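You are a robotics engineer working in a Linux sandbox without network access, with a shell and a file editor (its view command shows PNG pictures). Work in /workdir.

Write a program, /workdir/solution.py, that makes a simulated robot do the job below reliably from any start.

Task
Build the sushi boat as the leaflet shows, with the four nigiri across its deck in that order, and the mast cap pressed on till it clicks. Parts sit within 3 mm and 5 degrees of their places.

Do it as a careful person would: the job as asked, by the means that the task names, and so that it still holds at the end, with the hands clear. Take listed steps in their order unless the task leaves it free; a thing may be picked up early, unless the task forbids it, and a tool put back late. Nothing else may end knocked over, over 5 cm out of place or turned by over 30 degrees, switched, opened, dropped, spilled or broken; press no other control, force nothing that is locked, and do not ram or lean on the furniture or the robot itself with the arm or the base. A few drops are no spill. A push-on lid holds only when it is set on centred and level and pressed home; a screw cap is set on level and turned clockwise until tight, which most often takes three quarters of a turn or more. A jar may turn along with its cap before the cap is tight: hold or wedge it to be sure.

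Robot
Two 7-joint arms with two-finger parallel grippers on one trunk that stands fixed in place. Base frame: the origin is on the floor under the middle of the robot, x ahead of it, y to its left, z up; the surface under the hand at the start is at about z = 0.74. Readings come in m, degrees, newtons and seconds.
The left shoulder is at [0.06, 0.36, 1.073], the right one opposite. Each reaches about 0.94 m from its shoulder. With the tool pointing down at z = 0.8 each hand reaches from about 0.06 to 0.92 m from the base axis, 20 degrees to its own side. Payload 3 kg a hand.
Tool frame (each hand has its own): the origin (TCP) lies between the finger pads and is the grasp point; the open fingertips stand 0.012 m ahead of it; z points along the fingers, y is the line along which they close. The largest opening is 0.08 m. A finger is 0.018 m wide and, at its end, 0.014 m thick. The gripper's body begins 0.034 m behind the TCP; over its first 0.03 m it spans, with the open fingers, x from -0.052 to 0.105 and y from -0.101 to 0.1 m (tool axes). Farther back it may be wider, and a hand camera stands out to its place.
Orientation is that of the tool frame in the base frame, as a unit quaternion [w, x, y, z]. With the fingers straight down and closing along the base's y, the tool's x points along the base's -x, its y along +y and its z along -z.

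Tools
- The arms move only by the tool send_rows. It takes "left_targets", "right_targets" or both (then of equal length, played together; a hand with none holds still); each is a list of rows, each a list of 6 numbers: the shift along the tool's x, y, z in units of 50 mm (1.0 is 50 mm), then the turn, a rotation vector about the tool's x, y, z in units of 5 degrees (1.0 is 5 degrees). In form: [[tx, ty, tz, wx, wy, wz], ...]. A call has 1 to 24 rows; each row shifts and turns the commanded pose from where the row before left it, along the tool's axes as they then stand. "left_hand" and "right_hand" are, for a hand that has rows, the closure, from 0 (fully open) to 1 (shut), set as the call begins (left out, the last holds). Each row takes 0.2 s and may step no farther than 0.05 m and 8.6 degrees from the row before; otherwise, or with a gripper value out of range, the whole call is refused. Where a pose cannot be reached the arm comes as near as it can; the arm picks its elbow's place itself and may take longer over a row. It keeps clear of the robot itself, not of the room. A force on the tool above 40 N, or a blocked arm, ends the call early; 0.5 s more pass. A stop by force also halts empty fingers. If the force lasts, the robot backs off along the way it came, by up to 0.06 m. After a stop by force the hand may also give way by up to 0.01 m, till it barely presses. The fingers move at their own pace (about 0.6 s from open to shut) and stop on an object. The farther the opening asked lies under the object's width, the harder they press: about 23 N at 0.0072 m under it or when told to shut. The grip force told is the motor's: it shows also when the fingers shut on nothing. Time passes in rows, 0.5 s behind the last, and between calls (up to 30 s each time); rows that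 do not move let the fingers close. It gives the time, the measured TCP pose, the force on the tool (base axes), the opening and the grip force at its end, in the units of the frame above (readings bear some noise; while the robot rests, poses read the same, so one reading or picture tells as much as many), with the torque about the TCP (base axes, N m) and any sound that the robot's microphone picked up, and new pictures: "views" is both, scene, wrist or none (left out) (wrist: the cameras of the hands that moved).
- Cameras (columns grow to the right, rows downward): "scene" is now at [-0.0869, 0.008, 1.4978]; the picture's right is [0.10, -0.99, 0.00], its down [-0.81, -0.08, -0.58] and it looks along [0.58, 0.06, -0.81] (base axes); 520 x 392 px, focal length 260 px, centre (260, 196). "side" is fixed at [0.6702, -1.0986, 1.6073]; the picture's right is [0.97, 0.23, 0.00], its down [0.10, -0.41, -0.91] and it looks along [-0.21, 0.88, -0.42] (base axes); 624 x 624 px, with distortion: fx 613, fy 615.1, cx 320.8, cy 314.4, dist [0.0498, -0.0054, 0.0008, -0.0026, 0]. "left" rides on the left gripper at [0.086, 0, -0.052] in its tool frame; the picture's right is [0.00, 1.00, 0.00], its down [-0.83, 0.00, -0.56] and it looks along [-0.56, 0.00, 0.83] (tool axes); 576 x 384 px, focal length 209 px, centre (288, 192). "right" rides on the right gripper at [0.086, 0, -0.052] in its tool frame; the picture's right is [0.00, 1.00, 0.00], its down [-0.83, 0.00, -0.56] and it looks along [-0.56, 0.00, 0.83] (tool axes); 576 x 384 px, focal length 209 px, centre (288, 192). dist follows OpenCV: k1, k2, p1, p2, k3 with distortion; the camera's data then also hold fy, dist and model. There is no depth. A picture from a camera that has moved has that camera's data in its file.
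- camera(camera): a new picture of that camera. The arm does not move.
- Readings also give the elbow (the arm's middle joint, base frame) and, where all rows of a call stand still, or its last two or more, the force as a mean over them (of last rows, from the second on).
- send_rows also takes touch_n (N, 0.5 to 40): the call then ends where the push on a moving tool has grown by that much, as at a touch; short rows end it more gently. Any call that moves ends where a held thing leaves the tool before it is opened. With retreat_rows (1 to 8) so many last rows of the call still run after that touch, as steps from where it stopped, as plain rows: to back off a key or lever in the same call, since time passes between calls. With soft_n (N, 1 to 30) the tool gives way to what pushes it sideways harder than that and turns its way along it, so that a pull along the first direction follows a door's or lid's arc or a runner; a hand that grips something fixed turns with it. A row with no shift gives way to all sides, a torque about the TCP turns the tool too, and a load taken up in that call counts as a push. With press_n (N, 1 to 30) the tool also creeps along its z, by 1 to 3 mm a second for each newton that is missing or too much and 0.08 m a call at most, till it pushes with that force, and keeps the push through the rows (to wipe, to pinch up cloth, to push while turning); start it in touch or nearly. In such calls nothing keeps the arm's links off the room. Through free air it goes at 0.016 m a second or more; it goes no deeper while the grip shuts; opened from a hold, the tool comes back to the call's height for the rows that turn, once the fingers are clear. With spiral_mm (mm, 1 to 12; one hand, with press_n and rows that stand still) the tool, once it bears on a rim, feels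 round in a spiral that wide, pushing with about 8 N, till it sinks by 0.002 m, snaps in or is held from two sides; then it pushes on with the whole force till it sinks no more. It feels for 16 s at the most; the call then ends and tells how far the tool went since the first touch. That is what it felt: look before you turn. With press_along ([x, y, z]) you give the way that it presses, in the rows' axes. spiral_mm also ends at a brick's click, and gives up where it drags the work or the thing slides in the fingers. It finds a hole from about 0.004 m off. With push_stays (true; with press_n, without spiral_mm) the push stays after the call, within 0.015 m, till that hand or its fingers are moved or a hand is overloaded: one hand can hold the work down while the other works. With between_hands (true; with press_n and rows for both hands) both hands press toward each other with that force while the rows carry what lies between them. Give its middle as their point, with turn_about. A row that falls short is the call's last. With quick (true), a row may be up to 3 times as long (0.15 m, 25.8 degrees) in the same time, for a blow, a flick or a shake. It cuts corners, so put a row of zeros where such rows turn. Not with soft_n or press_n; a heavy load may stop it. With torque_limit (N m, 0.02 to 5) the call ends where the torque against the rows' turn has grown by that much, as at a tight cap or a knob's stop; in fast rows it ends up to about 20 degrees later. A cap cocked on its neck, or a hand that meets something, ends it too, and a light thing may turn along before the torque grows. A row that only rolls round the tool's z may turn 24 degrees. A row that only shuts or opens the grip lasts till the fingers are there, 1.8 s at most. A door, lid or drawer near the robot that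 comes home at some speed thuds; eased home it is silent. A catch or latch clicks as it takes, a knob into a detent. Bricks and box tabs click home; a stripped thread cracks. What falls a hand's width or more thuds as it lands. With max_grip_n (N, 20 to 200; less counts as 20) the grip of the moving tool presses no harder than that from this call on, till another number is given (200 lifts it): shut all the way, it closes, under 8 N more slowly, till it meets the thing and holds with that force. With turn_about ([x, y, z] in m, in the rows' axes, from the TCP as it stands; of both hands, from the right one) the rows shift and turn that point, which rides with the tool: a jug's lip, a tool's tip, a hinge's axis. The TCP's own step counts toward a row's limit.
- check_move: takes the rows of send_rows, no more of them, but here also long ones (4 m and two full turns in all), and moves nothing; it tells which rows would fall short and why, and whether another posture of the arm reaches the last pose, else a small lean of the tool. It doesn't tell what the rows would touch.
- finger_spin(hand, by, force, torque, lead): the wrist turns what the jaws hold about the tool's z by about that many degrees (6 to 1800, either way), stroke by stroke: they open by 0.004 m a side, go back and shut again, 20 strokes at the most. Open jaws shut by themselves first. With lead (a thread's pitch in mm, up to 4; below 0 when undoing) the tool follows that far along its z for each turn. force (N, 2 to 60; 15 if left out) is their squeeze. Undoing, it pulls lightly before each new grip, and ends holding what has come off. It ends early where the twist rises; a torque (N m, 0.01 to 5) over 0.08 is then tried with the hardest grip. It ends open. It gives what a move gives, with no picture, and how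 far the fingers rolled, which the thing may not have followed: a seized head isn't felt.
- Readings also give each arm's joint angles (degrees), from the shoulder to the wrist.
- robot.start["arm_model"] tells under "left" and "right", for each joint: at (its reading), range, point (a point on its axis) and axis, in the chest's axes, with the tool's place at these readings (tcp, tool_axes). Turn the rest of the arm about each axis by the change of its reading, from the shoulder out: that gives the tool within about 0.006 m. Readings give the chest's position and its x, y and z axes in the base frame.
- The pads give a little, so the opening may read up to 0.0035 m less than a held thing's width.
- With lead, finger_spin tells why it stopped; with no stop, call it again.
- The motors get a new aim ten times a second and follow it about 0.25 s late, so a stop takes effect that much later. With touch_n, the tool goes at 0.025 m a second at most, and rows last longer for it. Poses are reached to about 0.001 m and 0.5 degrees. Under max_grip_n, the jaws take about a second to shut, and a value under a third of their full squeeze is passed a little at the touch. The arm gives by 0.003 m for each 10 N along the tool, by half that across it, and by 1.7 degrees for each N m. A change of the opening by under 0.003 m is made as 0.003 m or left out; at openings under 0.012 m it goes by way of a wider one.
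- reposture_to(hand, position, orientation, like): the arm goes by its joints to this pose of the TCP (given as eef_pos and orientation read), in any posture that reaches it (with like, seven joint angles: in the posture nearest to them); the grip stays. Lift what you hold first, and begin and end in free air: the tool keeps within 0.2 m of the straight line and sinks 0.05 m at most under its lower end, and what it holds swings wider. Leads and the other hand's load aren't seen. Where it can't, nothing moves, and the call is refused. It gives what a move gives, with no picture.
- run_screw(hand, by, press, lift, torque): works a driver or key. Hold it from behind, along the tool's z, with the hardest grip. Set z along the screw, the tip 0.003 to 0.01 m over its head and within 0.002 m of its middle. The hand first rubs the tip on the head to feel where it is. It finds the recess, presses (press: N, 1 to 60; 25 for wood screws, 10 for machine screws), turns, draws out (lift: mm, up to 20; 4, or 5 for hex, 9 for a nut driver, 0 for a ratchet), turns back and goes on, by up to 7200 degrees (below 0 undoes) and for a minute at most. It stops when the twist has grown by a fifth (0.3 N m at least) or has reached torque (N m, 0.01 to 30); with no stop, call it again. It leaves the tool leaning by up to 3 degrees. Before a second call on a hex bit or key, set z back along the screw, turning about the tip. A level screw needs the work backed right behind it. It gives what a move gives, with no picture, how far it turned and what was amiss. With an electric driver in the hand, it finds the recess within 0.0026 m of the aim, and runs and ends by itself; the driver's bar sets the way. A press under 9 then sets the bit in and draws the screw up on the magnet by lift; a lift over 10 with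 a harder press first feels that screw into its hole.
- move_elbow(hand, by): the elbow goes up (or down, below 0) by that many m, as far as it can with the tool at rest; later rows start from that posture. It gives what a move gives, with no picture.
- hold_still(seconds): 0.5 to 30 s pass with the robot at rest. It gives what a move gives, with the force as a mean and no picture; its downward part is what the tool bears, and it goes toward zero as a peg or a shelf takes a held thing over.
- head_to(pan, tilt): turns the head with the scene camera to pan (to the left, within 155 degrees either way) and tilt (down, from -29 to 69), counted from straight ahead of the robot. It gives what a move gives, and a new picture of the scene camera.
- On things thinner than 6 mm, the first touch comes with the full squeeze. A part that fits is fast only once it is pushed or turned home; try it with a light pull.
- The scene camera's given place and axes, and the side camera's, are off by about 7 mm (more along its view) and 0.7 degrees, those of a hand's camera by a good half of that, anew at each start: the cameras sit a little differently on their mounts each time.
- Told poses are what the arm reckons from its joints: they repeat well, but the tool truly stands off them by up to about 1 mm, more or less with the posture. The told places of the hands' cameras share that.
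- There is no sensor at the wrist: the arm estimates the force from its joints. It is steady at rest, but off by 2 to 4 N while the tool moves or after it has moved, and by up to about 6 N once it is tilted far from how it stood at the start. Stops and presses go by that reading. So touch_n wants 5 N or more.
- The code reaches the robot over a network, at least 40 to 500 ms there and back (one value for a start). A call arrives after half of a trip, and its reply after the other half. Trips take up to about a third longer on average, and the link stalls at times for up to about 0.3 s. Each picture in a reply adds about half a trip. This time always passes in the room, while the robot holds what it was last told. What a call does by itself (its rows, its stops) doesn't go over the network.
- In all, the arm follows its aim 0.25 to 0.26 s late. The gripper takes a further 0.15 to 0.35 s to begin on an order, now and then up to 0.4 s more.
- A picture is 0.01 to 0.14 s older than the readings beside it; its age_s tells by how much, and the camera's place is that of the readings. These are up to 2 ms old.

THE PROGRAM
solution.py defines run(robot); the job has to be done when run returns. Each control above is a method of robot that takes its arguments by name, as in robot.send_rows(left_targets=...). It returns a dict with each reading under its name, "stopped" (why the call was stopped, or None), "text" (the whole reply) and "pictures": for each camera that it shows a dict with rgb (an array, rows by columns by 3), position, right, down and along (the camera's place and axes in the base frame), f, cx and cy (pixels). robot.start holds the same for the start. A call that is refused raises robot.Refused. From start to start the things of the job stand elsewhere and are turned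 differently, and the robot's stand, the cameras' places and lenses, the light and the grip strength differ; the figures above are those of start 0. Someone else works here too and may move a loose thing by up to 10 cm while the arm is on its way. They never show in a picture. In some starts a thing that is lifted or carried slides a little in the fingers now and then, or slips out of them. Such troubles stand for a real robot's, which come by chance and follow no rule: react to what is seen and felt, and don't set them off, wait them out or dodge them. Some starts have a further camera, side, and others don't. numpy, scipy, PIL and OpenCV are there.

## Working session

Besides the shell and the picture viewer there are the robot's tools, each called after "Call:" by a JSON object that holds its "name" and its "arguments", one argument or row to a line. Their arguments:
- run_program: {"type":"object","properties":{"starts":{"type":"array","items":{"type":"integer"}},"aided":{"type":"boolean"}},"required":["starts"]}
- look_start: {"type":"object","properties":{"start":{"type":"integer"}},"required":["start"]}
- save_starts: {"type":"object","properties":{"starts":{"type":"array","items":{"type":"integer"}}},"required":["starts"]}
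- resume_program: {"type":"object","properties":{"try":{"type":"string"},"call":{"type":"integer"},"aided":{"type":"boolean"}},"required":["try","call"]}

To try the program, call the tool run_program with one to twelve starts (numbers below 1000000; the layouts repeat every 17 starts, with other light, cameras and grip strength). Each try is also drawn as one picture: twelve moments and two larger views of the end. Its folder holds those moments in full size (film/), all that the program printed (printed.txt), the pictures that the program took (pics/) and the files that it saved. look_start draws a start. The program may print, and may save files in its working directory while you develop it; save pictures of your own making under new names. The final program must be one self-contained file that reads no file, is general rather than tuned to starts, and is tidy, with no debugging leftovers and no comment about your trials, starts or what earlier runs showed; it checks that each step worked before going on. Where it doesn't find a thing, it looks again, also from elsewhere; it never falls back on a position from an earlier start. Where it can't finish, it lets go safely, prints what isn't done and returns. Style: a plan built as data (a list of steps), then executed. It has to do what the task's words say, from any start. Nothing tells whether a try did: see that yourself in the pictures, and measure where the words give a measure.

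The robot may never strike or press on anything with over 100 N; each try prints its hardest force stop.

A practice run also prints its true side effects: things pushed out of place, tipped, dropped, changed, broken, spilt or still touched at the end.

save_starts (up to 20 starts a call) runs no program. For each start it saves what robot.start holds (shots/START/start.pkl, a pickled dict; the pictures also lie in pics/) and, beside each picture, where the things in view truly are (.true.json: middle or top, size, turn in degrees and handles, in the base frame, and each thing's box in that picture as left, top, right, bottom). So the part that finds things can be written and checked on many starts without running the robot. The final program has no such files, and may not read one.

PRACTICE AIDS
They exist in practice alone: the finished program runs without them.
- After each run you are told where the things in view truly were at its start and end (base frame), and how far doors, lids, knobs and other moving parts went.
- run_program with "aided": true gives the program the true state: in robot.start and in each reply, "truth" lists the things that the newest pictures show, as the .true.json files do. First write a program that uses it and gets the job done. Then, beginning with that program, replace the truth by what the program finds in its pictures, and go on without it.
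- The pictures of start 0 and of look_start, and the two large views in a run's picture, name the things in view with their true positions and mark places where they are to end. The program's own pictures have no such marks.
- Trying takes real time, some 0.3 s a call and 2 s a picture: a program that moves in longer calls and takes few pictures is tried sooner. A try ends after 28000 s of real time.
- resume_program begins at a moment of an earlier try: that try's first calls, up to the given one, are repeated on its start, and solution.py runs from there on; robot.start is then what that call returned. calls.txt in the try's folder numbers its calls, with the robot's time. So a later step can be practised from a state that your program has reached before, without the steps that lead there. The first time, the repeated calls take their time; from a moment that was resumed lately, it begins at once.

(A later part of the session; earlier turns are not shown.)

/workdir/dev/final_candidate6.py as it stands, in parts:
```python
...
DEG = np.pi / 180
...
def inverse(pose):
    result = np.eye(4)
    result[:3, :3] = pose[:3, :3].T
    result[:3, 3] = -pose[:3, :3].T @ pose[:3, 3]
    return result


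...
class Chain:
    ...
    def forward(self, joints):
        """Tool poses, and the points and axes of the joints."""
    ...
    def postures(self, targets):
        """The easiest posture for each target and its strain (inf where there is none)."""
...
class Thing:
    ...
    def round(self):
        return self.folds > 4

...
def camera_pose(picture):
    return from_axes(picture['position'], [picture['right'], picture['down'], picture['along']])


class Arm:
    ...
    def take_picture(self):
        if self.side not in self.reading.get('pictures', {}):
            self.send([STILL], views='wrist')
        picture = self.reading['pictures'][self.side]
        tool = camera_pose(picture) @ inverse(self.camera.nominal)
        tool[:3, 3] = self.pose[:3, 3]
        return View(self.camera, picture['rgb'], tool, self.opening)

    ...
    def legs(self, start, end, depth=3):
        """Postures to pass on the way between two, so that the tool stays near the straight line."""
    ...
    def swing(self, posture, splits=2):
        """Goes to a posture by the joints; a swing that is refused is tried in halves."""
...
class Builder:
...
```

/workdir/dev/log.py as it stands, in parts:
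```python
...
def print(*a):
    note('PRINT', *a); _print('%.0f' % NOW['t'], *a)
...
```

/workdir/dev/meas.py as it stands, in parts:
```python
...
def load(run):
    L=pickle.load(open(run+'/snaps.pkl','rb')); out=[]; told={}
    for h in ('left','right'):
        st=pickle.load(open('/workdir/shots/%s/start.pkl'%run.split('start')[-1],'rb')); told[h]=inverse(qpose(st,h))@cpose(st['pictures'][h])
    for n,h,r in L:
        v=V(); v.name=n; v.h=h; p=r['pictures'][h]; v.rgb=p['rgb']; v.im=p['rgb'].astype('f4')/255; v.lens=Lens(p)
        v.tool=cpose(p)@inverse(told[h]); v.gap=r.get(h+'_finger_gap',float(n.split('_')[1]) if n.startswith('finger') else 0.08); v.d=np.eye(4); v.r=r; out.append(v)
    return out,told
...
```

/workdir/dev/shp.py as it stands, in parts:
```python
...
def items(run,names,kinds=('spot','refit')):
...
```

View /workdir/v/press_234.png

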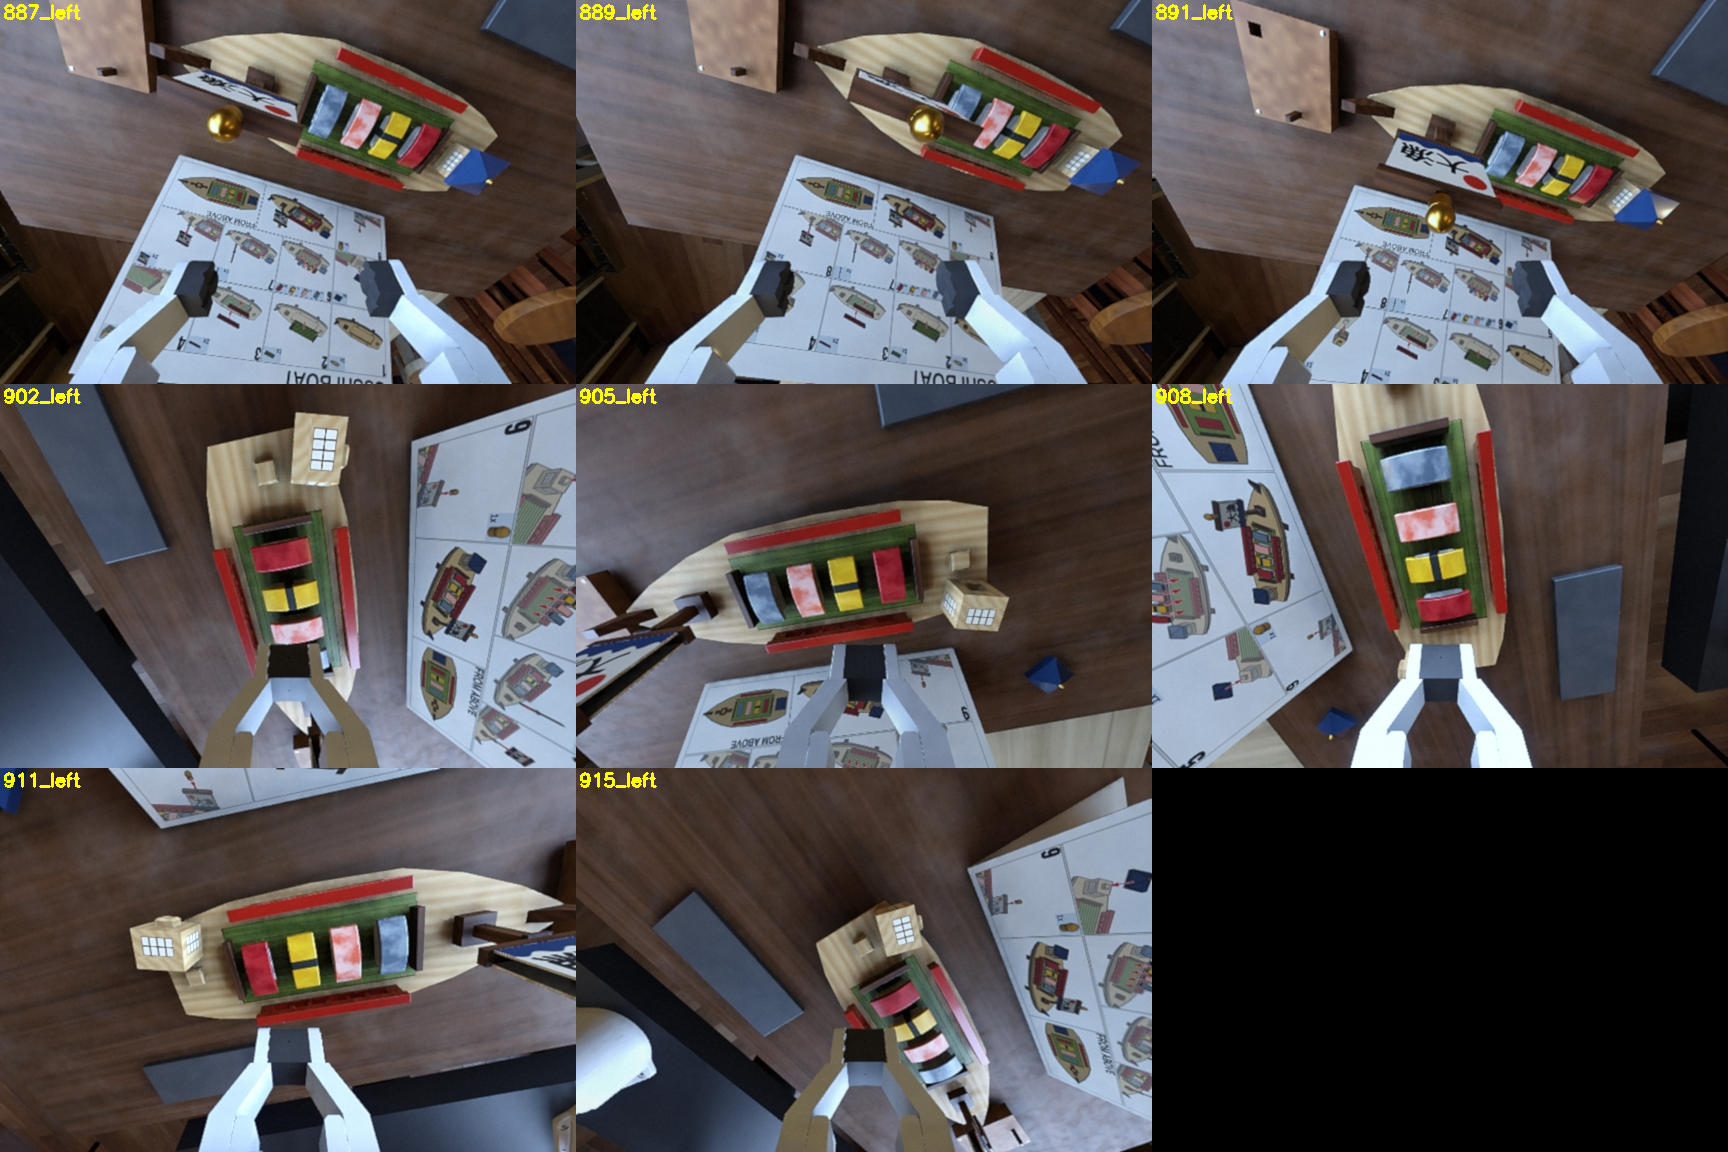

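```bash
cd /workdir && ls src && grep -n "def \|^class " solution.py | sed -n 1,400p | awk -F'def ' '{print $1 $2}' | cut -c1-70 | paste - - - | head -70
```

```text
a_base.py
b_shape.py
c_edges.py
c_hues.py
d_chain.py
e_parts.py
f_view.py
g_fit.py
h_find.py
j_arm.py
k_kit.py
l_scene.py
m_plan.py
n_job.py
28:class Setback(Exception):	34:shift(x=0.0, y=0.0, z=0.0):	40:turn(axis, degrees):
46:from_axes(position, axes):	52:from_vector(vector):	59:to_vector(pose):
63:inverse(pose):	70:apply(pose, points):	74:apart(first, second):
80:line(start, end, stride, swing):	88:raised(pose, height):	92:tilt_of(pose):
96:unit(vectors):	106:class Solid:	109:    __init__(self, corners, colour=None, smooth=False, drawn=True)
118:    edges(self):	126:    surface(self, spacing):	137:    hides(self, points, eye):
151:passes_near(points, eye, middle, radius):	156:ring(half_x, half_y, z, x=0.0, y=0.0):	160:block(half_x, half_y, bottom, top, x=0.0, y=0.0):
164:prism(outline, *heights):	168:lathe(profile, x=0.0, y=0.0):	173:mirrored(half):
177:loop(points):	181:class Edges:	184:    __init__(self, shape):
199:    exposed(shape, points, tangents, normals):	206:    facing(self, eye):	213:class Skin:
216:    __init__(self, shape):	224:class Shape:	225:    __init__(self, solids, lines=(), spacing=3.0):
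235:    edges(self):	239:    skin(self):	243:    probes(self):
248:    depth(self, points):	255:    contains(self, points, margin):	260:    hides(self, points, eye):
267:    lowest(self, pose):	270:    clearance(self, pose, obstacles, limit=0.03):	279:sample(image, pixels):
287:class Lens:	288:    __init__(self, picture):	293:    project(self, points):
297:    covers(self, points, border=4):	302:edge_normals(points, tangents, lens):	308:crowded(pixels, normals, numbers):
319:contrasts(image, pixels, normals, reach, span):	331:likeliest_edges(profiles, reach):	342:pixel_slopes(points, normals, lens):
370:tone(rgb):	380:likelihoods(material=None):	390:odds(material, instead, codes):
399:class Chain:	402:    __init__(self, model, chest):	411:    forward(self, joints):
428:    solve(self, targets, seeds, relax=0.3, rounds=40):	447:    excess(self, joints):	453:    strain_slope(self, joints):
458:    strain(self, joints):	463:    postures(self, targets):	490:hull_shape():
509:deck_shape():	515:railing_shape():	519:cabin_shape():
524:roof_shape():	529:nigiri_shape(colour):	543:mast_shape():
549:sail_shape():	556:cap_shape():	562:stand_shape():
566:slate_shape():	570:leaflet_shape():	579:hand_shape(opening, margin, whole=True):
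601:class Thing:	617:    middle(self):	621:    pivot(self):
625:    stands(self):	630:    round(self):	634:    spins(self):
637:    at(self, pose):	640:    allow_falls(self):	647:class Camera:
650:    __init__(self, lens, nominal):	653:    viewpoint(self, target, distance, bearing, elevation):	660:class View:
661:    __init__(self, camera, rgb, tool, opening):	667:    pose(self):	670:    frame(self, thing):
674:    unhidden(self, points, others):	682:    edges_of(self, thing, scene):	689:    outline(self, thing, solid):
697:    evidence(self, materials, scene):	742:stiffness_of(*slacks):	746:nudged(thing, step):
751:class Trace:	754:    __init__(self, thing, view, index):	766:    contrasts(self, reach):
769:    match(self, reach):	776:traces(thing, views, scene):	781:scan(thing, slack, views, scene, reach=24):
800:adjust(slacks, views, scene, reaches=(3, 3, 2, 2, 1.5, 1.5), camer	829:edge_support(thing, views, scene):	840:fit(thing, slack, views, scene):
847:track(thing, slack, views, scene):	856:pose_in_hand(thing, view, scene, downs):	884:pushed(pose, reach):
890:class Search:	893:    __init__(self, thing, views, scene, near=UP, radius=np.inf):	901:    scores(self, poses):
923:    middles(self, poses):	926:    possible(self, poses):	941:    guesses(self, layer, lifts, lean, count):
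966:    varied(self, poses, steps):	973:    climb(self, poses, slack, rounds, brood=32):	984:    distinct(self, poses, count, distance, angle):
995:    shifted(self, pose):	999:    alternatives(self, pose):	1010:    edge_matches(self, pose):
1013:    swept(self, pose):	1022:    slid(self, pose):	1028:    candidates(self, lifts, effort, lean, spacing):
1043:    judge(self, pose):	1059:levelled(thing):	1069:fit_resting(thing, views, scene):
1082:shows(thing, views, scene, edges_alone):	1097:hole_evidence(railing, views, scene):	1110:right_way_up(thing, views, scene):
1122:stands_out(thing, views, scene):	1127:find(thing, views, scene, lifts, near, radius):	1152:rows_along(poses):
1156:camera_pose(picture):	1160:class Arm:	1161:    __init__(self, robot, side):
1172:    read(self, name):	1176:    pose(self):	1182:    joints(self):
1186:    opening(self):	1190:    at_home(self):	1193:    feels(self, force=0.3):
1201:    take_picture(self):	1209:    send(self, rows, **options):	1222:    move(self, goal, stride=0.03, touch=None, rest=2):
1235:    settle(self, goal):	1248:    set_fingers(self, opening):	1253:    squeeze_gently(self, width, opening):
1264:    press(self, force, rows=10):	1271:    clearance(self, pose, obstacles, opening=None, margin=3):	1275:    links_clear(self, joints, obstacles):
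1290:    strains(self, tools, obstacles):	1297:    body(self):	1303:    passes(self, poses, obstacles, margin):
1309:    legs(self, start, end, depth=3):	1321:    can_step(self, goal, obstacles):	1330:    can_reach(self, goal, obstacles):
1337:    ladder(self, pose, posture, obstacles):	1345:    routes(self, goal, obstacles):	1363:    swing(self, posture, splits=2):
1380:    travel(self, goal, obstacles):	1410:class Grip:	1418:grips(point, width, leans=(0,), roll=0, yaw=0, short=0, twist=0, 
1426:railing_grips():	1437:cabin_grips():	1442:roof_grips():
1448:sail_grips():	1456:nigiri_grips():	1467:cap_grips():
1477:make_things():	1503:class Scene:	1504:    __init__(self):
1509:    __getitem__(self, name):	1512:    known(self, *without):	1515:    obstacles(self, *without):
1519:    relocate(self, thing, pose):	1525:    as_built(self, thing):	1534:    tucked(self, thing):
1539:    mark_ground(self):	1543:    inland(self, points):	1547:    on_ground(self, points, margin=0):
1550:    free_spots(self, thing, near):	1563:    parking_poses(self, thing, rest, spot):	1590:class Hold:
1601:    tool(self):	1605:clear_holds(thing, pose, choices, obstacles, rooms):	1624:holds(thing, pose, choices, arms, obstacles, rooms):
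1642:cheapest(options):	1647:best_pair(takes, leaves):	1653:best_grips(found):
1657:tipped(thing, pose):	1664:detour(scene, thing, rest, takes, leaves):	1682:hands_clear(first, second):
1690:meetings(first, second):	1699:relay(scene, thing, takes, arms):	1719:choose(scene, thing, goal, arms, direct=True):
1737:fingertip_holds(thing, point, arms, obstacles):	1741:way_out(scene, thing, arms):	1762:way_past(scene, thing, arms):
1788:class Step:	1796:    __str__(self):	1800:class Builder:
1801:    __init__(self, robot):	1805:    base(self, step):	1809:    goal(self, step):
1812:    arm_near(self, point):	1817:    travel(self, arm, goal):	1821:    withdraw(self, arm):
1825:    go(self, arm, goal):	1831:    look_near(self, arm, tool, height):	1847:    look_over(self, arm, stations, distance, elevation=70):
```

```bash
cd /workdir && python - <<'E'
import cv2,glob,numpy as np,os
rows=[]
for d in sorted(glob.glob('runs/06[01]_start*')):
    fs=sorted(glob.glob(d+'/pics/*.png'),key=lambda f:int(os.path.basename(f).split('_')[0]))
    print(d,len(fs),sum(1 for l in open(d+'/calls.txt') if 'reposture' in l))
    ims=[]
    for f in fs[-9:]:
        im=cv2.resize(cv2.imread(f),(180,120),interpolation=cv2.INTER_AREA); cv2.putText(im,d[-3:]+' '+os.path.basename(f)[:-4],(3,12),0,0.4,(0,255,255),1); ims.append(im)
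    rows.append(np.hstack(ims))
cv2.imwrite('v/tails.png',np.vstack(rows))
E
```

```text
runs/060_start218 215 69
runs/060_start219 202 74
runs/060_start220 200 68
runs/060_start222 224 95
runs/060_start223 225 84
runs/060_start224 199 69
runs/060_start225 205 80
runs/060_start226 212 79
runs/061_start227 233 89
runs/061_start228 228 85
runs/061_start229 230 99
runs/061_start230 220 80
runs/061_start231 211 79
runs/061_start232 231 94
runs/061_start233 220 88
runs/061_start234 317 140
```

View /workdir/v/tails.png

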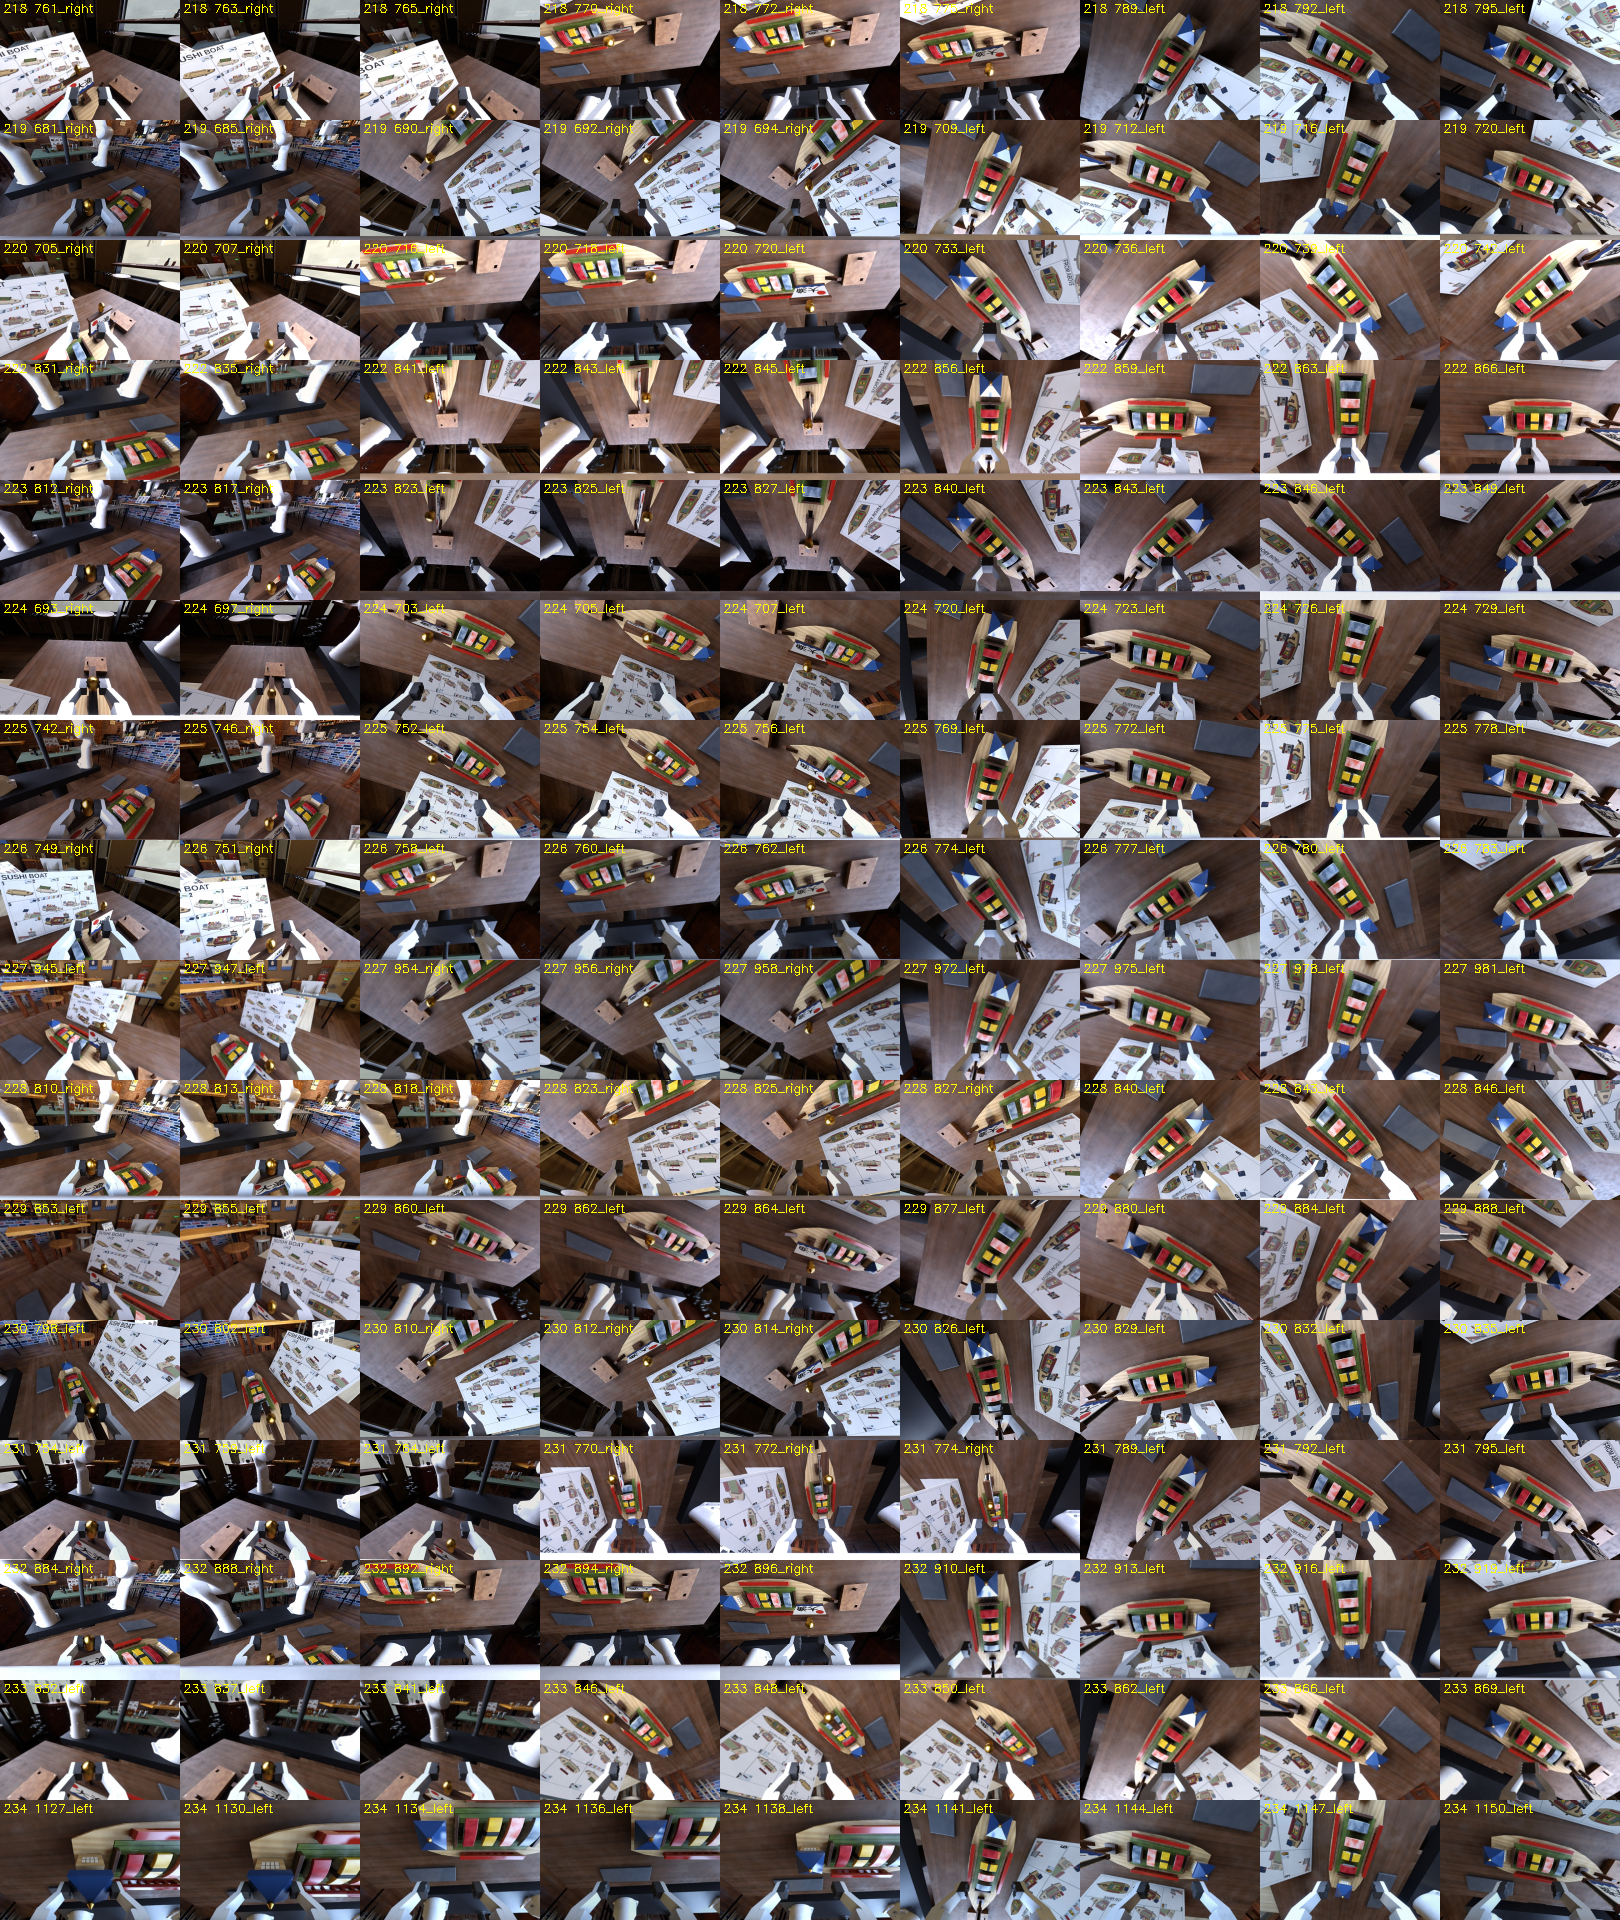

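```bash
cd /workdir && sed -n 1160,1408p solution.py; sed -n 1800,1885p solution.py
```

```text
class Arm:
    def __init__(self, robot, side):
        self.robot, self.side, self.reading = robot, side, robot.start
        start = robot.start
        self.chain = Chain(start['arm_model'][side], from_axes(start['chest position'], start['chest axes']))
        picture = start['pictures'][side]
        self.camera = Camera(Lens(picture), inverse(self.pose) @ camera_pose(picture))
        self.outward = 1 if side == 'left' else -1
        self.home = shift(0.38, 0.5 * self.outward, 1.08) @ POINT_DOWN
        self.aim, self.sounds, self.stalls, self.gripped = self.pose, '', 0, 0
        self.load = self.taken = self.leave = None  # what it holds, how it took that and how it is to leave it

    def read(self, name):
        return self.reading[f'{self.side}_{name}']

    @property
    def pose(self):
        pose = shift(*self.read('eef_pos'))
        pose[:3, :3] = Rotation.from_quat(np.roll(self.read('orientation'), -1)).as_matrix()
        return pose

    @property
    def joints(self):
        return np.array(self.read('joint angles')) * DEG

    @property
    def opening(self):
        return self.read('finger_gap')

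    @property
    def at_home(self):
        return apart(self.aim, self.home)[0] < 0.02

    def feels(self, force=0.3):
        """Whether the fingers press on something with this force (N); a doubtful reading is taken again."""
        readings = [self.read('finger_force')]
        while len(readings) < 4 and abs(np.mean(readings) - force) < 0.7:
            self.send([STILL])
            readings.append(self.read('finger_force'))
        return self.opening > 3 * MM and np.mean(readings) > force

    def take_picture(self):
        if self.side not in self.reading.get('pictures', {}):
            self.send([STILL], views='wrist')
        picture = self.reading['pictures'][self.side]
        tool = camera_pose(picture) @ inverse(self.camera.nominal)
        tool[:3, 3] = self.pose[:3, 3]
        return View(self.camera, picture['rgb'], tool, self.opening)

    def send(self, rows, **options):
        """Plays the rows and tells why they were stopped, if they were."""
        for first in range(0, len(rows), 24):
            try:
                self.reading = self.robot.send_rows(**{f'{self.side}_targets': rows[first:first + 24]}, **options)
            except self.robot.Refused as refusal:
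                self.aim = self.pose
                raise Setback(refusal) from refusal
            self.sounds += str(self.reading.get('heard') or '')
            if self.reading['stopped']:
                break
        return self.reading['stopped']

    def move(self, goal, stride=0.03, touch=None, rest=2):
        """Goes in a straight line. Tells whether it got there: with touch (N) it ends at a touch instead."""
        rows = rows_along(line(self.aim, goal, stride, 6)) + [STILL] * rest
        stopped = self.send(rows, **({'touch_n': touch} if touch else {}))
        if stopped and 'as much as was asked' in stopped:
            fine = line(self.aim, goal, 0.2 * MM, 6)
            self.aim = min(fine, key=lambda pose: np.linalg.norm((pose - self.pose)[:3, 3]))
            return False
        self.aim = self.pose if stopped else goal
        if stopped:
            raise Setback(stopped)
        return True

    def settle(self, goal):
        """Goes to a pose in free air. The arm ignores tiny steps, so each try comes in from a little way off."""
        aside = raised(goal, 3 * MM) @ turn('z', 1.2)
        for _ in range(3):
            rows = rows_along(line(self.aim, aside, 0.005, 6)) + [STILL, *rows_along([aside, goal]), STILL]
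            stopped = self.send(rows, touch_n=15)
            self.aim = self.pose
            distance, angle = apart(self.pose, goal)
            if stopped or distance > 6 * MM or angle > 3:
                raise Setback(stopped or 'the arm fell short')
            if distance < 0.6 * MM and angle < 0.2:
                break

    def set_fingers(self, opening):
        closure = float(np.clip(1 - opening / FULLY_OPEN, 0, 1))
        if self.send([STILL] * 4, **{f'{self.side}_hand': closure}):
            self.aim = self.pose

    def squeeze_gently(self, width, opening):
        """The jaws bite hard on a thing that is much wider than asked, so each try asks just a little less.

        A light touch is enough once the pads have sunk in; before that it may be no more than a corner's.
        """
        for depth in np.arange(-0.3, 5.5, 0.3):
            self.set_fingers(width - depth * MM)
            if self.feels(np.interp(width - self.opening, (0, 0.6 * MM), (1.1, 0.5))):
                return
            self.set_fingers(opening)

    def press(self, force, rows=10):
        """Pushes along the fingers with this force (N)."""
        start = self.aim
        self.send([STILL] * rows, press_n=force)
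        sunk = (inverse(start) @ self.pose)[2, 3] + 0.55 * MM * abs(self.read('contact_force')[2])
        self.aim = start @ shift(z=sunk)

    def clearance(self, pose, obstacles, opening=None, margin=3):
        hand = hand_shape(round((self.opening if opening is None else opening) / MM), margin)
        return hand.clearance(pose, obstacles)

    def links_clear(self, joints, obstacles):
        """Whether forearm and wrist keep off the other arm's column, the table and the obstacles in these postures."""
        tools, points, axes = self.chain.forward(joints)
        elbow, wrist = points[:, 3], points[:, 4]
        knuckle, heel = (tools[:, :3, 3] - behind * tools[:, :3, 2] for behind in (0.21, 0.26))
        bulge, column = wrist - 0.075 * self.outward * axes[:, 5], self.chain.points[0] * [1, -1, 1]
        if np.linalg.norm((np.vstack([wrist, knuckle, tools[:, :3, 3]]) - column)[:, :2], axis=1).min() < 0.21:
            return False
        for centres, radius in ((wrist, 0.105), (np.vstack([heel, bulge, (elbow + 3 * bulge) / 4]), 0.07),
                                (np.vstack([(elbow + wrist) / 2, (elbow + 3 * wrist) / 4, knuckle]), 0.08)):
            bottom = centres[:, 2].min() - radius
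            if bottom < TABLE or (cKDTree(centres).query(obstacles[obstacles[:, 2] > bottom][::3])[0] < radius).any():
                return False
        return True

    def strains(self, tools, obstacles):
        """The strain of having the tool at each of these poses; inf where it can't be there."""
        postures, strains = self.chain.postures(tools)
        free = [self.links_clear(posture, obstacles) and self.clearance(tool, obstacles) > 0.02
                for tool, posture in zip(tools, postures)]
        return np.where(free, strains, np.inf)

    def body(self):
        """Points on the hand and on what it holds."""
        clouds = [hand_shape(round(self.opening / MM), 0).skin.points]
        clouds += [apply(self.load.pose, self.load.shape.skin.points)] if self.load else []
        return apply(self.pose, np.vstack(clouds))

    def passes(self, poses, obstacles, margin):
        """Whether the hand and its load keep the margin from the obstacles at all these poses."""
        return all(self.clearance(pose, obstacles) > margin and
                   (not self.load or self.load.shape.clearance(pose @ self.load.pose, obstacles) > margin)
                   for pose in poses)

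    def legs(self, start, end, depth=3):
        """Postures to pass on the way between two, so that the tool stays near the straight line."""
        path = np.linspace(start, end, 13)
        tools = self.chain.forward(path)[0]
        straight = np.linspace(tools[0, :3, 3], tools[-1, :3, 3], 13)
        stray = tools[:, :3, 3] - straight
        if depth and (stray[:, 2].min() < -0.015 or np.abs(stray).max() > 0.08):
            middle, reached = self.chain.solve((shift(*-stray[6]) @ tools[6])[None], path[6:7], relax=0, rounds=15)
            if reached[0]:
                return self.legs(start, middle[0], depth - 1) + self.legs(middle[0], end, depth - 1)
        return [end]

    def can_step(self, goal, obstacles):
        """Whether the goal is close by, with a straight way to it that is free."""
        distance, angle = apart(self.aim, goal)
        if distance > 0.13 or angle > 25:
            return False
        posture, reached = self.chain.solve(goal[None], [self.joints], relax=0, rounds=15)
        return (reached[0] and self.links_clear(posture, obstacles)
                and self.passes(line(self.aim, goal, 0.008, 4)[1:], obstacles, 0.005))

    def can_reach(self, goal, obstacles):
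        """Whether the arm gets to the goal with ease, and has room there."""
        if self.can_step(goal, obstacles):
            return True
        easy = self.passes([goal], obstacles, 6 * MM) and self.chain.postures([goal])[1][0] < 4
        return easy and any(self.routes(goal, obstacles))

    def ladder(self, pose, posture, obstacles):
        """Poses from this one straight up, as far as the arm can go, each with its posture."""
        poses = np.array([raised(pose, rise) for rise in np.arange(0.0125, max(0.06, 1.16 - pose[2, 3]), 0.0125)])
        postures, reached = self.chain.solve(poses, [posture] * len(poses), relax=0, rounds=15)
        free = [good and self.passes([above], obstacles, TIGHT) for above, good in zip(poses, reached)]
        rungs = [(pose, posture), *zip(poses, postures)][:1 + [*free, False].index(False)]
        return [rung for rung in rungs[:-1] if self.passes(rung[:1], obstacles, ROOMY)][::2] + rungs[-1:]

    def routes(self, goal, obstacles):
        """Free ways to the goal, the simplest first: each is a pose to rise to and the postures to swing through."""
        (posture,), (strain,) = self.chain.postures([goal])
        if not (np.isfinite(strain) and self.links_clear(posture, obstacles) and self.passes([goal], obstacles, TIGHT)):
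            return
        ups, downs = self.ladder(self.aim, self.joints, obstacles), self.ladder(goal, posture, obstacles)
        heights = [np.array([pose[2, 3] for pose, _ in rungs]) for rungs in (ups, downs)]
        pairs = dict.fromkeys(tuple(np.abs(own - level).argmin() for own in heights)
                              for level in np.sort(np.hstack(heights)))
        for by_hub, (up, down) in itertools.product((False, True), pairs):
            (risen, start), (_, end) = ups[up], downs[down]
            hub = np.r_[start[0] + end[0], 2 * RELAXED, start[6] + end[6]] / 2
            postures = self.legs(start, hub) + self.legs(hub, end) if by_hub else self.legs(start, end)
            path = np.vstack([np.linspace(a, b, 2 + int(np.abs(b - a).max() / (2.5 * DEG)))
                              for a, b in zip([start] + postures, postures)])
            if self.passes(self.chain.forward(path)[0], obstacles, ROOMY) and self.links_clear(path, obstacles):
                yield risen, postures

    def swing(self, posture, splits=2):
        """Goes to a posture by the joints; a swing that is refused is tried in halves."""
        pose = self.chain.forward(posture)[0][0]
        orientation = np.roll(Rotation.from_matrix(pose[:3, :3]).as_quat(), 1)
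        try:
            self.reading = self.robot.reposture_to(hand=self.side, position=pose[:3, 3].tolist(),
                                                   orientation=orientation.tolist(), like=(posture / DEG).tolist())
        except self.robot.Refused:
            if not splits:
                self.chain.shunned.append(posture)
                raise
            self.swing((self.joints + posture) / 2, splits - 1)
            return self.swing(posture, splits - 1)
        self.aim = self.pose if self.reading['stopped'] else pose
        if self.reading['stopped']:
            raise Setback(self.reading['stopped'])

    def travel(self, goal, obstacles):
        """Rises as far as it must, swings over to the goal and comes down to it."""
        if self.can_step(goal, obstacles):
            return self.move(goal)
        for _ in range(3):
            risen, postures = next(self.routes(goal, obstacles), (None, None))
            if postures is None:
                break
            if risen[2, 3] > self.aim[2, 3] + MM:
                self.move(risen, rest=0)
            try:
                for posture in postures:
                    self.swing(posture)
            except self.robot.Refused:
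                self.move(raised(self.aim, np.clip(1.15 - self.aim[2, 3], 0, 0.04)))
                continue
            return self.move(goal)
        raise Setback('found no free way')


# ---------------------------------------------------------------- the kit

NIGIRI = ('tuna', 'omelette', 'prawn', 'mackerel')
RAILINGS = ('railing', 'other railing')
SAIL_ON_STAND = shift(-8 * MM, 45 * MM, 26 * MM)
MAST_IN_STAND = shift(30 * MM, -40 * MM, 4 * MM)
STAND_DEPTH = 24


class Builder:
    def __init__(self, robot):
        self.robot, self.scene = robot, Scene()
        self.arms = [Arm(robot, side) for side in ('left', 'right')]

    def base(self, step):
        """The mast and the sail have some play, so each is the base for what goes on it; else the hull is."""
        return self.scene[step.on if self.scene[step.on].hangs else 'hull']

    def goal(self, step):
        return self.base(step).pose @ shift(*np.multiply(step.seat, MM))

    def arm_near(self, point):
        return self.arms[int(point[1] < 0)]

    # ---- moving and looking

    def travel(self, arm, goal):
        others = [other.body() for other in self.arms if other is not arm and not other.at_home]
        arm.travel(goal, np.vstack([self.scene.obstacles(), *others]))

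    def withdraw(self, arm):
        if not arm.at_home:
            self.travel(arm, arm.home)

    def go(self, arm, goal):
        for other in self.arms:
            if other is not arm:
                self.withdraw(other)
        self.travel(arm, goal)

    def look_near(self, arm, tool, height):
        """Pictures from both sides, and then from this height (m) above a pose of the tool."""
        aside, above = tool[:3, 1], raised(tool, height)
        back, views = unit(np.cross(aside, UP)), []
        level = max(0, -tool[:3, 2] @ back) ** 2
        for side in (1, -1):
            offsets = ((50 + 35 * level) * back + 35 * side * aside + (20 - 45 * level) * UP,
                       90 * level * back + 45 * side * aside + 30 * UP)
            poses = (shift(*offset * MM) @ above for offset in offsets)
            pose = next((pose for pose in poses if arm.can_reach(pose, self.scene.obstacles())), None)
            if pose is not None:
                self.go(arm, pose)
                views.append(arm.take_picture())
        self.go(arm, above)
        return views + [arm.take_picture()]

    def look_over(self, arm, stations, distance, elevation=70):
        """Pictures from above; a station is a point to look at and a bearing to look along."""
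        views = []
        for point, bearing in stations:
            pose = arm.camera.viewpoint(np.array(point), distance, bearing, elevation)
            if arm.can_reach(pose, self.scene.obstacles()):
                self.go(arm, pose)
                views.append(arm.take_picture())
        return views

    def look_round(self, arm, point, distance, elevation=70):
        first = RANDOM.uniform(-135, -45)
        return self.look_over(arm, [(point, first + 90 * k) for k in range(4)], distance, elevation)

    def look_closely(self, arm, point):
        """Pictures from all round, some of them from low enough to see in under the hull's side."""
        return self.look_round(arm, point, 0.21) + self.look_round(arm, point, 0.24, 50)

    def look_everywhere(self, arms, distance=0.36):
        return [view for arm in arms for view in self.look_over(
            arm, [((x, arm.outward * y, TABLE), arm.outward * bearing) for x, y, bearing in SURVEY], distance)]

    def spot(self, thing, views, lifts=(0, 12), near=UP, radius=np.inf):
        """Looks for a thing in these pictures, and tells whether it is there."""
        model, others = self.scene.as_built(thing)
        lifts = lifts if thing.rests or len(lifts) == 1 else [0]
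        pose = find(model, views, others, lifts, near, radius) if views else None
        if pose is not None:
            self.scene.relocate(thing, pose)
        return pose is not None

    def locate(self, thing, views, near=UP, radius=np.inf):
        """Like spot, for a thing that has been seen before and may since have come to lie anywhere."""
        perched = thing.stands or thing.shape.lowest(thing.pose) > LEVELS[-1] + 0.02
        if perched and self.refit(thing, UPRIGHT, views) and self.shows(thing, views):
            return True
        return self.spot(thing, views, ANY_LEVEL, near, radius)

    def search(self, thing, arm, near):
```

Call:
{"name": "save_starts", "arguments": {
  "starts": [234]
}}

```text
shots/234: start.pkl, pics/000_scene.true.json, pics/000_right.true.json, pics/000_left.true.json, pics/000_side.true.json
```

```bash
cd /workdir && sed -n 399,486p solution.py && grep -n "^ROOMY\|^TIGHT\|ROOMY *,\|RELAXED =" solution.py && sed -n 579,599p solution.py && sed -n 1503,1533p solution.py
```

```text
class Chain:
    """Forward and inverse kinematics of one arm, for many postures at once."""

    def __init__(self, model, chest):
        self.zero = np.array(model['at']) * DEG
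        self.low, self.high = np.array(model['range']).T * DEG
        self.points = apply(chest, model['point'])
        self.axes = unit(np.array(model['axis']) @ chest[:3, :3].T)
        self.tool = chest @ from_axes(model['tcp'], model['tool_axes'])
        self.cross = np.array([np.cross(np.eye(3), axis) for axis in self.axes])
        self.shunned = []  # postures that the robot has refused

    def forward(self, joints):
        """Tool poses, and the points and axes of the joints."""
        angles = np.atleast_2d(joints) - self.zero
        count = len(angles)
        frame = np.tile(np.eye(4), (count, 1, 1))
        step = frame.copy()
        points, axes = np.empty((count, 7, 3)), np.empty((count, 7, 3))
        sines, versines = np.sin(angles), 1 - np.cos(angles)
        for j, (point, axis, cross) in enumerate(zip(self.points, self.axes, self.cross)):
            points[:, j] = frame[:, :3, :3] @ point + frame[:, :3, 3]
            axes[:, j] = frame[:, :3, :3] @ axis
            step[:, :3, :3] = (np.eye(3) + sines[:, j, None, None] * cross
                               + versines[:, j, None, None] * (cross @ cross))
            step[:, :3, 3] = point - step[:, :3, :3] @ point
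            frame = frame @ step
        return frame @ self.tool, points, axes

    def solve(self, targets, seeds, relax=0.3, rounds=40):
        """Postures near the seeds that reach the targets, and whether they do."""
        joints = np.array(seeds, float)
        for i in range(rounds + 1):
            tools, points, axes = self.forward(joints)
            twist = Rotation.from_matrix(targets[:, :3, :3] @ tools[:, :3, :3].transpose(0, 2, 1))
            error = np.c_[targets[:, :3, 3] - tools[:, :3, 3], 0.3 * twist.as_rotvec()]
            if i == rounds:
                break
            levers = np.cross(axes, tools[:, None, :3, 3] - points)
            jacobian = np.concatenate([levers, 0.3 * axes], axis=2).transpose(0, 2, 1)
            wish = -relax * self.strain_slope(joints) * (i < rounds - 10)
            error = error - (jacobian @ wish[..., None])[..., 0]
            square = jacobian @ jacobian.transpose(0, 2, 1) + 2e-4 * np.eye(6)
            step = wish + (jacobian.transpose(0, 2, 1) @ np.linalg.solve(square, error[..., None]))[..., 0]
            step /= np.maximum(1, np.abs(step).max(axis=1, keepdims=True) / 0.35)
            joints = np.clip(joints + step, self.low + 4 * DEG, self.high - 4 * DEG)
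        return joints, np.linalg.norm(error, axis=1) < 0.5 * MM

    def excess(self, joints):
        """How far each joint is inside the last part of its range (signed)."""
        margin = np.array([30, 20, 30, 25, 30, 25, 30]) * DEG
        low = self.low + margin + np.array([0, 0, 0, 20, 0, 20, 0]) * DEG
        return joints - np.clip(joints, low, self.high - margin)

    def strain_slope(self, joints):
        slope = self.excess(joints)
        slope[:, 2] += 0.4 * joints[:, 2]
        return slope

    def strain(self, joints):
        """A cost that is low with the elbow up and all joints well inside their ranges."""
        shun = sum(np.exp(-((joints - posture) ** 2).sum(axis=1)) for posture in self.shunned)
        return 6 * (self.excess(joints) ** 2).sum(axis=1) + 0.4 * joints[:, 2] ** 2 + 0.1 * joints[:, 4] ** 2 + shun

    def postures(self, targets):
        """The easiest posture for each target and its strain (inf where there is none)."""
        targets = np.array(targets)
        reach = targets[:, :3, 3] - self.points[0]
        bearing = np.arctan2(reach[:, 1], reach[:, 0]) * self.axes[0, 2]
        postures, strains = np.zeros((len(targets), 7)), np.full(len(targets), np.inf)
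        for twist in (0, -1, 1):
            index = np.flatnonzero(strains > 4)
            if len(index):
                seed = np.array([-40 * twist, 20, 40 * twist, 115, 70 * twist, 50, 0]) * DEG
                seeds = np.tile(seed, (3, len(index), 1))
                seeds[..., 0] += bearing[index]
                seeds[..., 6] = np.array([[-150], [-45], [60]]) * DEG
                joints, reached = self.solve(np.tile(targets[index], (3, 1, 1)), seeds.reshape(-1, 7))
                joints = joints[reached]
                for k, posture, strain in zip(np.tile(index, 3)[reached], joints, self.strain(joints)):
                    if strain < strains[k]:
                        postures[k], strains[k] = posture, strain
        return postures, strains


# ---------------------------------------------------------------- the models

HULL_TOP = 52
1148:TIGHT, ROOMY = -2 * MM, 15 * MM  # margins, beyond the hand's own of 3 mm, for going straight up and for swinging
1149:RELAXED = np.array([-10, 0, 120, 0, 70]) * DEG  # the inner joints, with the hand high up and pointing down
def hand_shape(opening, margin, whole=True):
    """The gripper in its tool frame, grown by the margin except at the pads."""
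    solids = [Solid(ring(19 + margin, 101 + margin, margin - 34) + ring(25 + margin, 103 + margin, -104)
                    + ring(32 + margin, 25, -90))]
    if whole:
        camera = [(94 + margin, margin - 50), (106 + margin, -68), (88, -84), (30, -102), (30, margin - 87)]
        solids += [Solid([(x, side * (12 + margin), z) for x, z in camera for side in (-1, 1)]),
                   Solid(block(11 + margin, 16 + margin, -80, margin - 44, x=-41)),
                   Solid(block(44 + margin, 67 + margin, -140, -104, y=23)),
                   Solid(block(44 + margin, 44 + margin, -190, -104))]
    sections = [[(9, 0, 13.2, 12.3 + margin / 2 * whole), (9, 0, 14.7, -7)],
                [(10, 6, 14.7, -7), (11, 6, 22.6, -19), (11, 3, 26, -34)]]
    for side, section in itertools.product((-1, 1), sections):
        solids.append(Solid([(i * (half + margin / 2), side * (opening / 2 + y), z)
                             for half, inner, outer, z in section for i in (-1, 1)
                             for y in (inner, outer + margin / 2)]))
    return Shape(solids, spacing=6)


# ---------------------------------------------------------------- pictures

class Scene:
    def __init__(self):
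        self.things = make_things()
        self.built = []
        self.ground = None

    def __getitem__(self, name):
        return self.things[name]

    def known(self, *without):
        return [thing for thing in self.things.values() if thing.pose is not None and thing not in without]

    def obstacles(self, *without):
        clouds = [apply(thing.pose, thing.shape.skin.points) for thing in self.known(*without) if not thing.held]
        return np.vstack([np.zeros((0, 3)), *clouds])

    def relocate(self, thing, pose):
        """Gives a thing a new pose; what is built on the hull goes with the hull."""
        for part in self.built if thing is self['hull'] else []:
            part.pose = pose @ inverse(thing.pose) @ part.pose
        thing.pose = pose

    def as_built(self, thing):
        """A thing as it looks now, and the other things that are known."""
        if thing is not self['hull'] or not self.built:
            return thing, self.known(thing)
        back = inverse(thing.pose)
        solids = [Solid(apply(back @ part.pose, solid.corners) / MM, solid.colour, solid.smooth, solid.drawn)
                  for part in [thing, *self.built] for solid in part.shape.solids]
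        return replace(thing, shape=Shape(solids, thing.shape.lines, spacing=5)), self.known(thing, *self.built)
```

```bash
cd /workdir && cat > dev/probe234.py <<'E'


# ---- probe (development only)
import json, pickle
def run(robot):
    st0 = pickle.load(open('/workdir/shots/234/start.pkl', 'rb'))
    now = dict(robot.start); print('AT RESUME', now['text'])
    robot.start = st0; b = Builder(robot); arm = b.arms[0]
    for a in b.arms:
        a.reading = {k: v for k, v in now.items() if k != 'pictures'}; a.aim = a.pose
    def truth(tag):
        r = robot.camera(camera='scene')
        print(tag, [(t['name'], np.round(t['centre'], 3).tolist(), t.get('tilt')) for t in r.get('truth') or [] if any(w in t['name'] for w in ('cabin', 'cap', 'hull'))])
    truth('BEFORE')
    pic = json.load(open('/workdir/runs/061_start234/pics/902_left.json'))
    goal = camera_pose({k: np.array(v) for k, v in pic.items()}) @ inverse(arm.camera.nominal)
    goal[:3, :3] = Rotation.from_matrix(goal[:3, :3]).as_matrix()
    (posture,), _ = arm.chain.postures([goal])
    print('start joints', np.round(arm.joints / DEG, 1).tolist()); print('goal joints', np.round(posture / DEG, 1).tolist()); print('legs', len(arm.legs(arm.joints, posture)))
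    print('goal', goal.round(4).tolist())
    for t in arm.chain.forward(np.linspace(arm.joints, posture, 11))[0]:
        print('  line', t[:3, 3].round(3).tolist(), 'z', t[:3, 2].round(2).tolist())
    arm.swing(posture); print('SWUNG', arm.reading['text'])
    truth('AFTER')
    arm.take_picture()
E
cat dev/final_candidate6.py dev/probe234.py > solution.py
```

```text
(no output)
```

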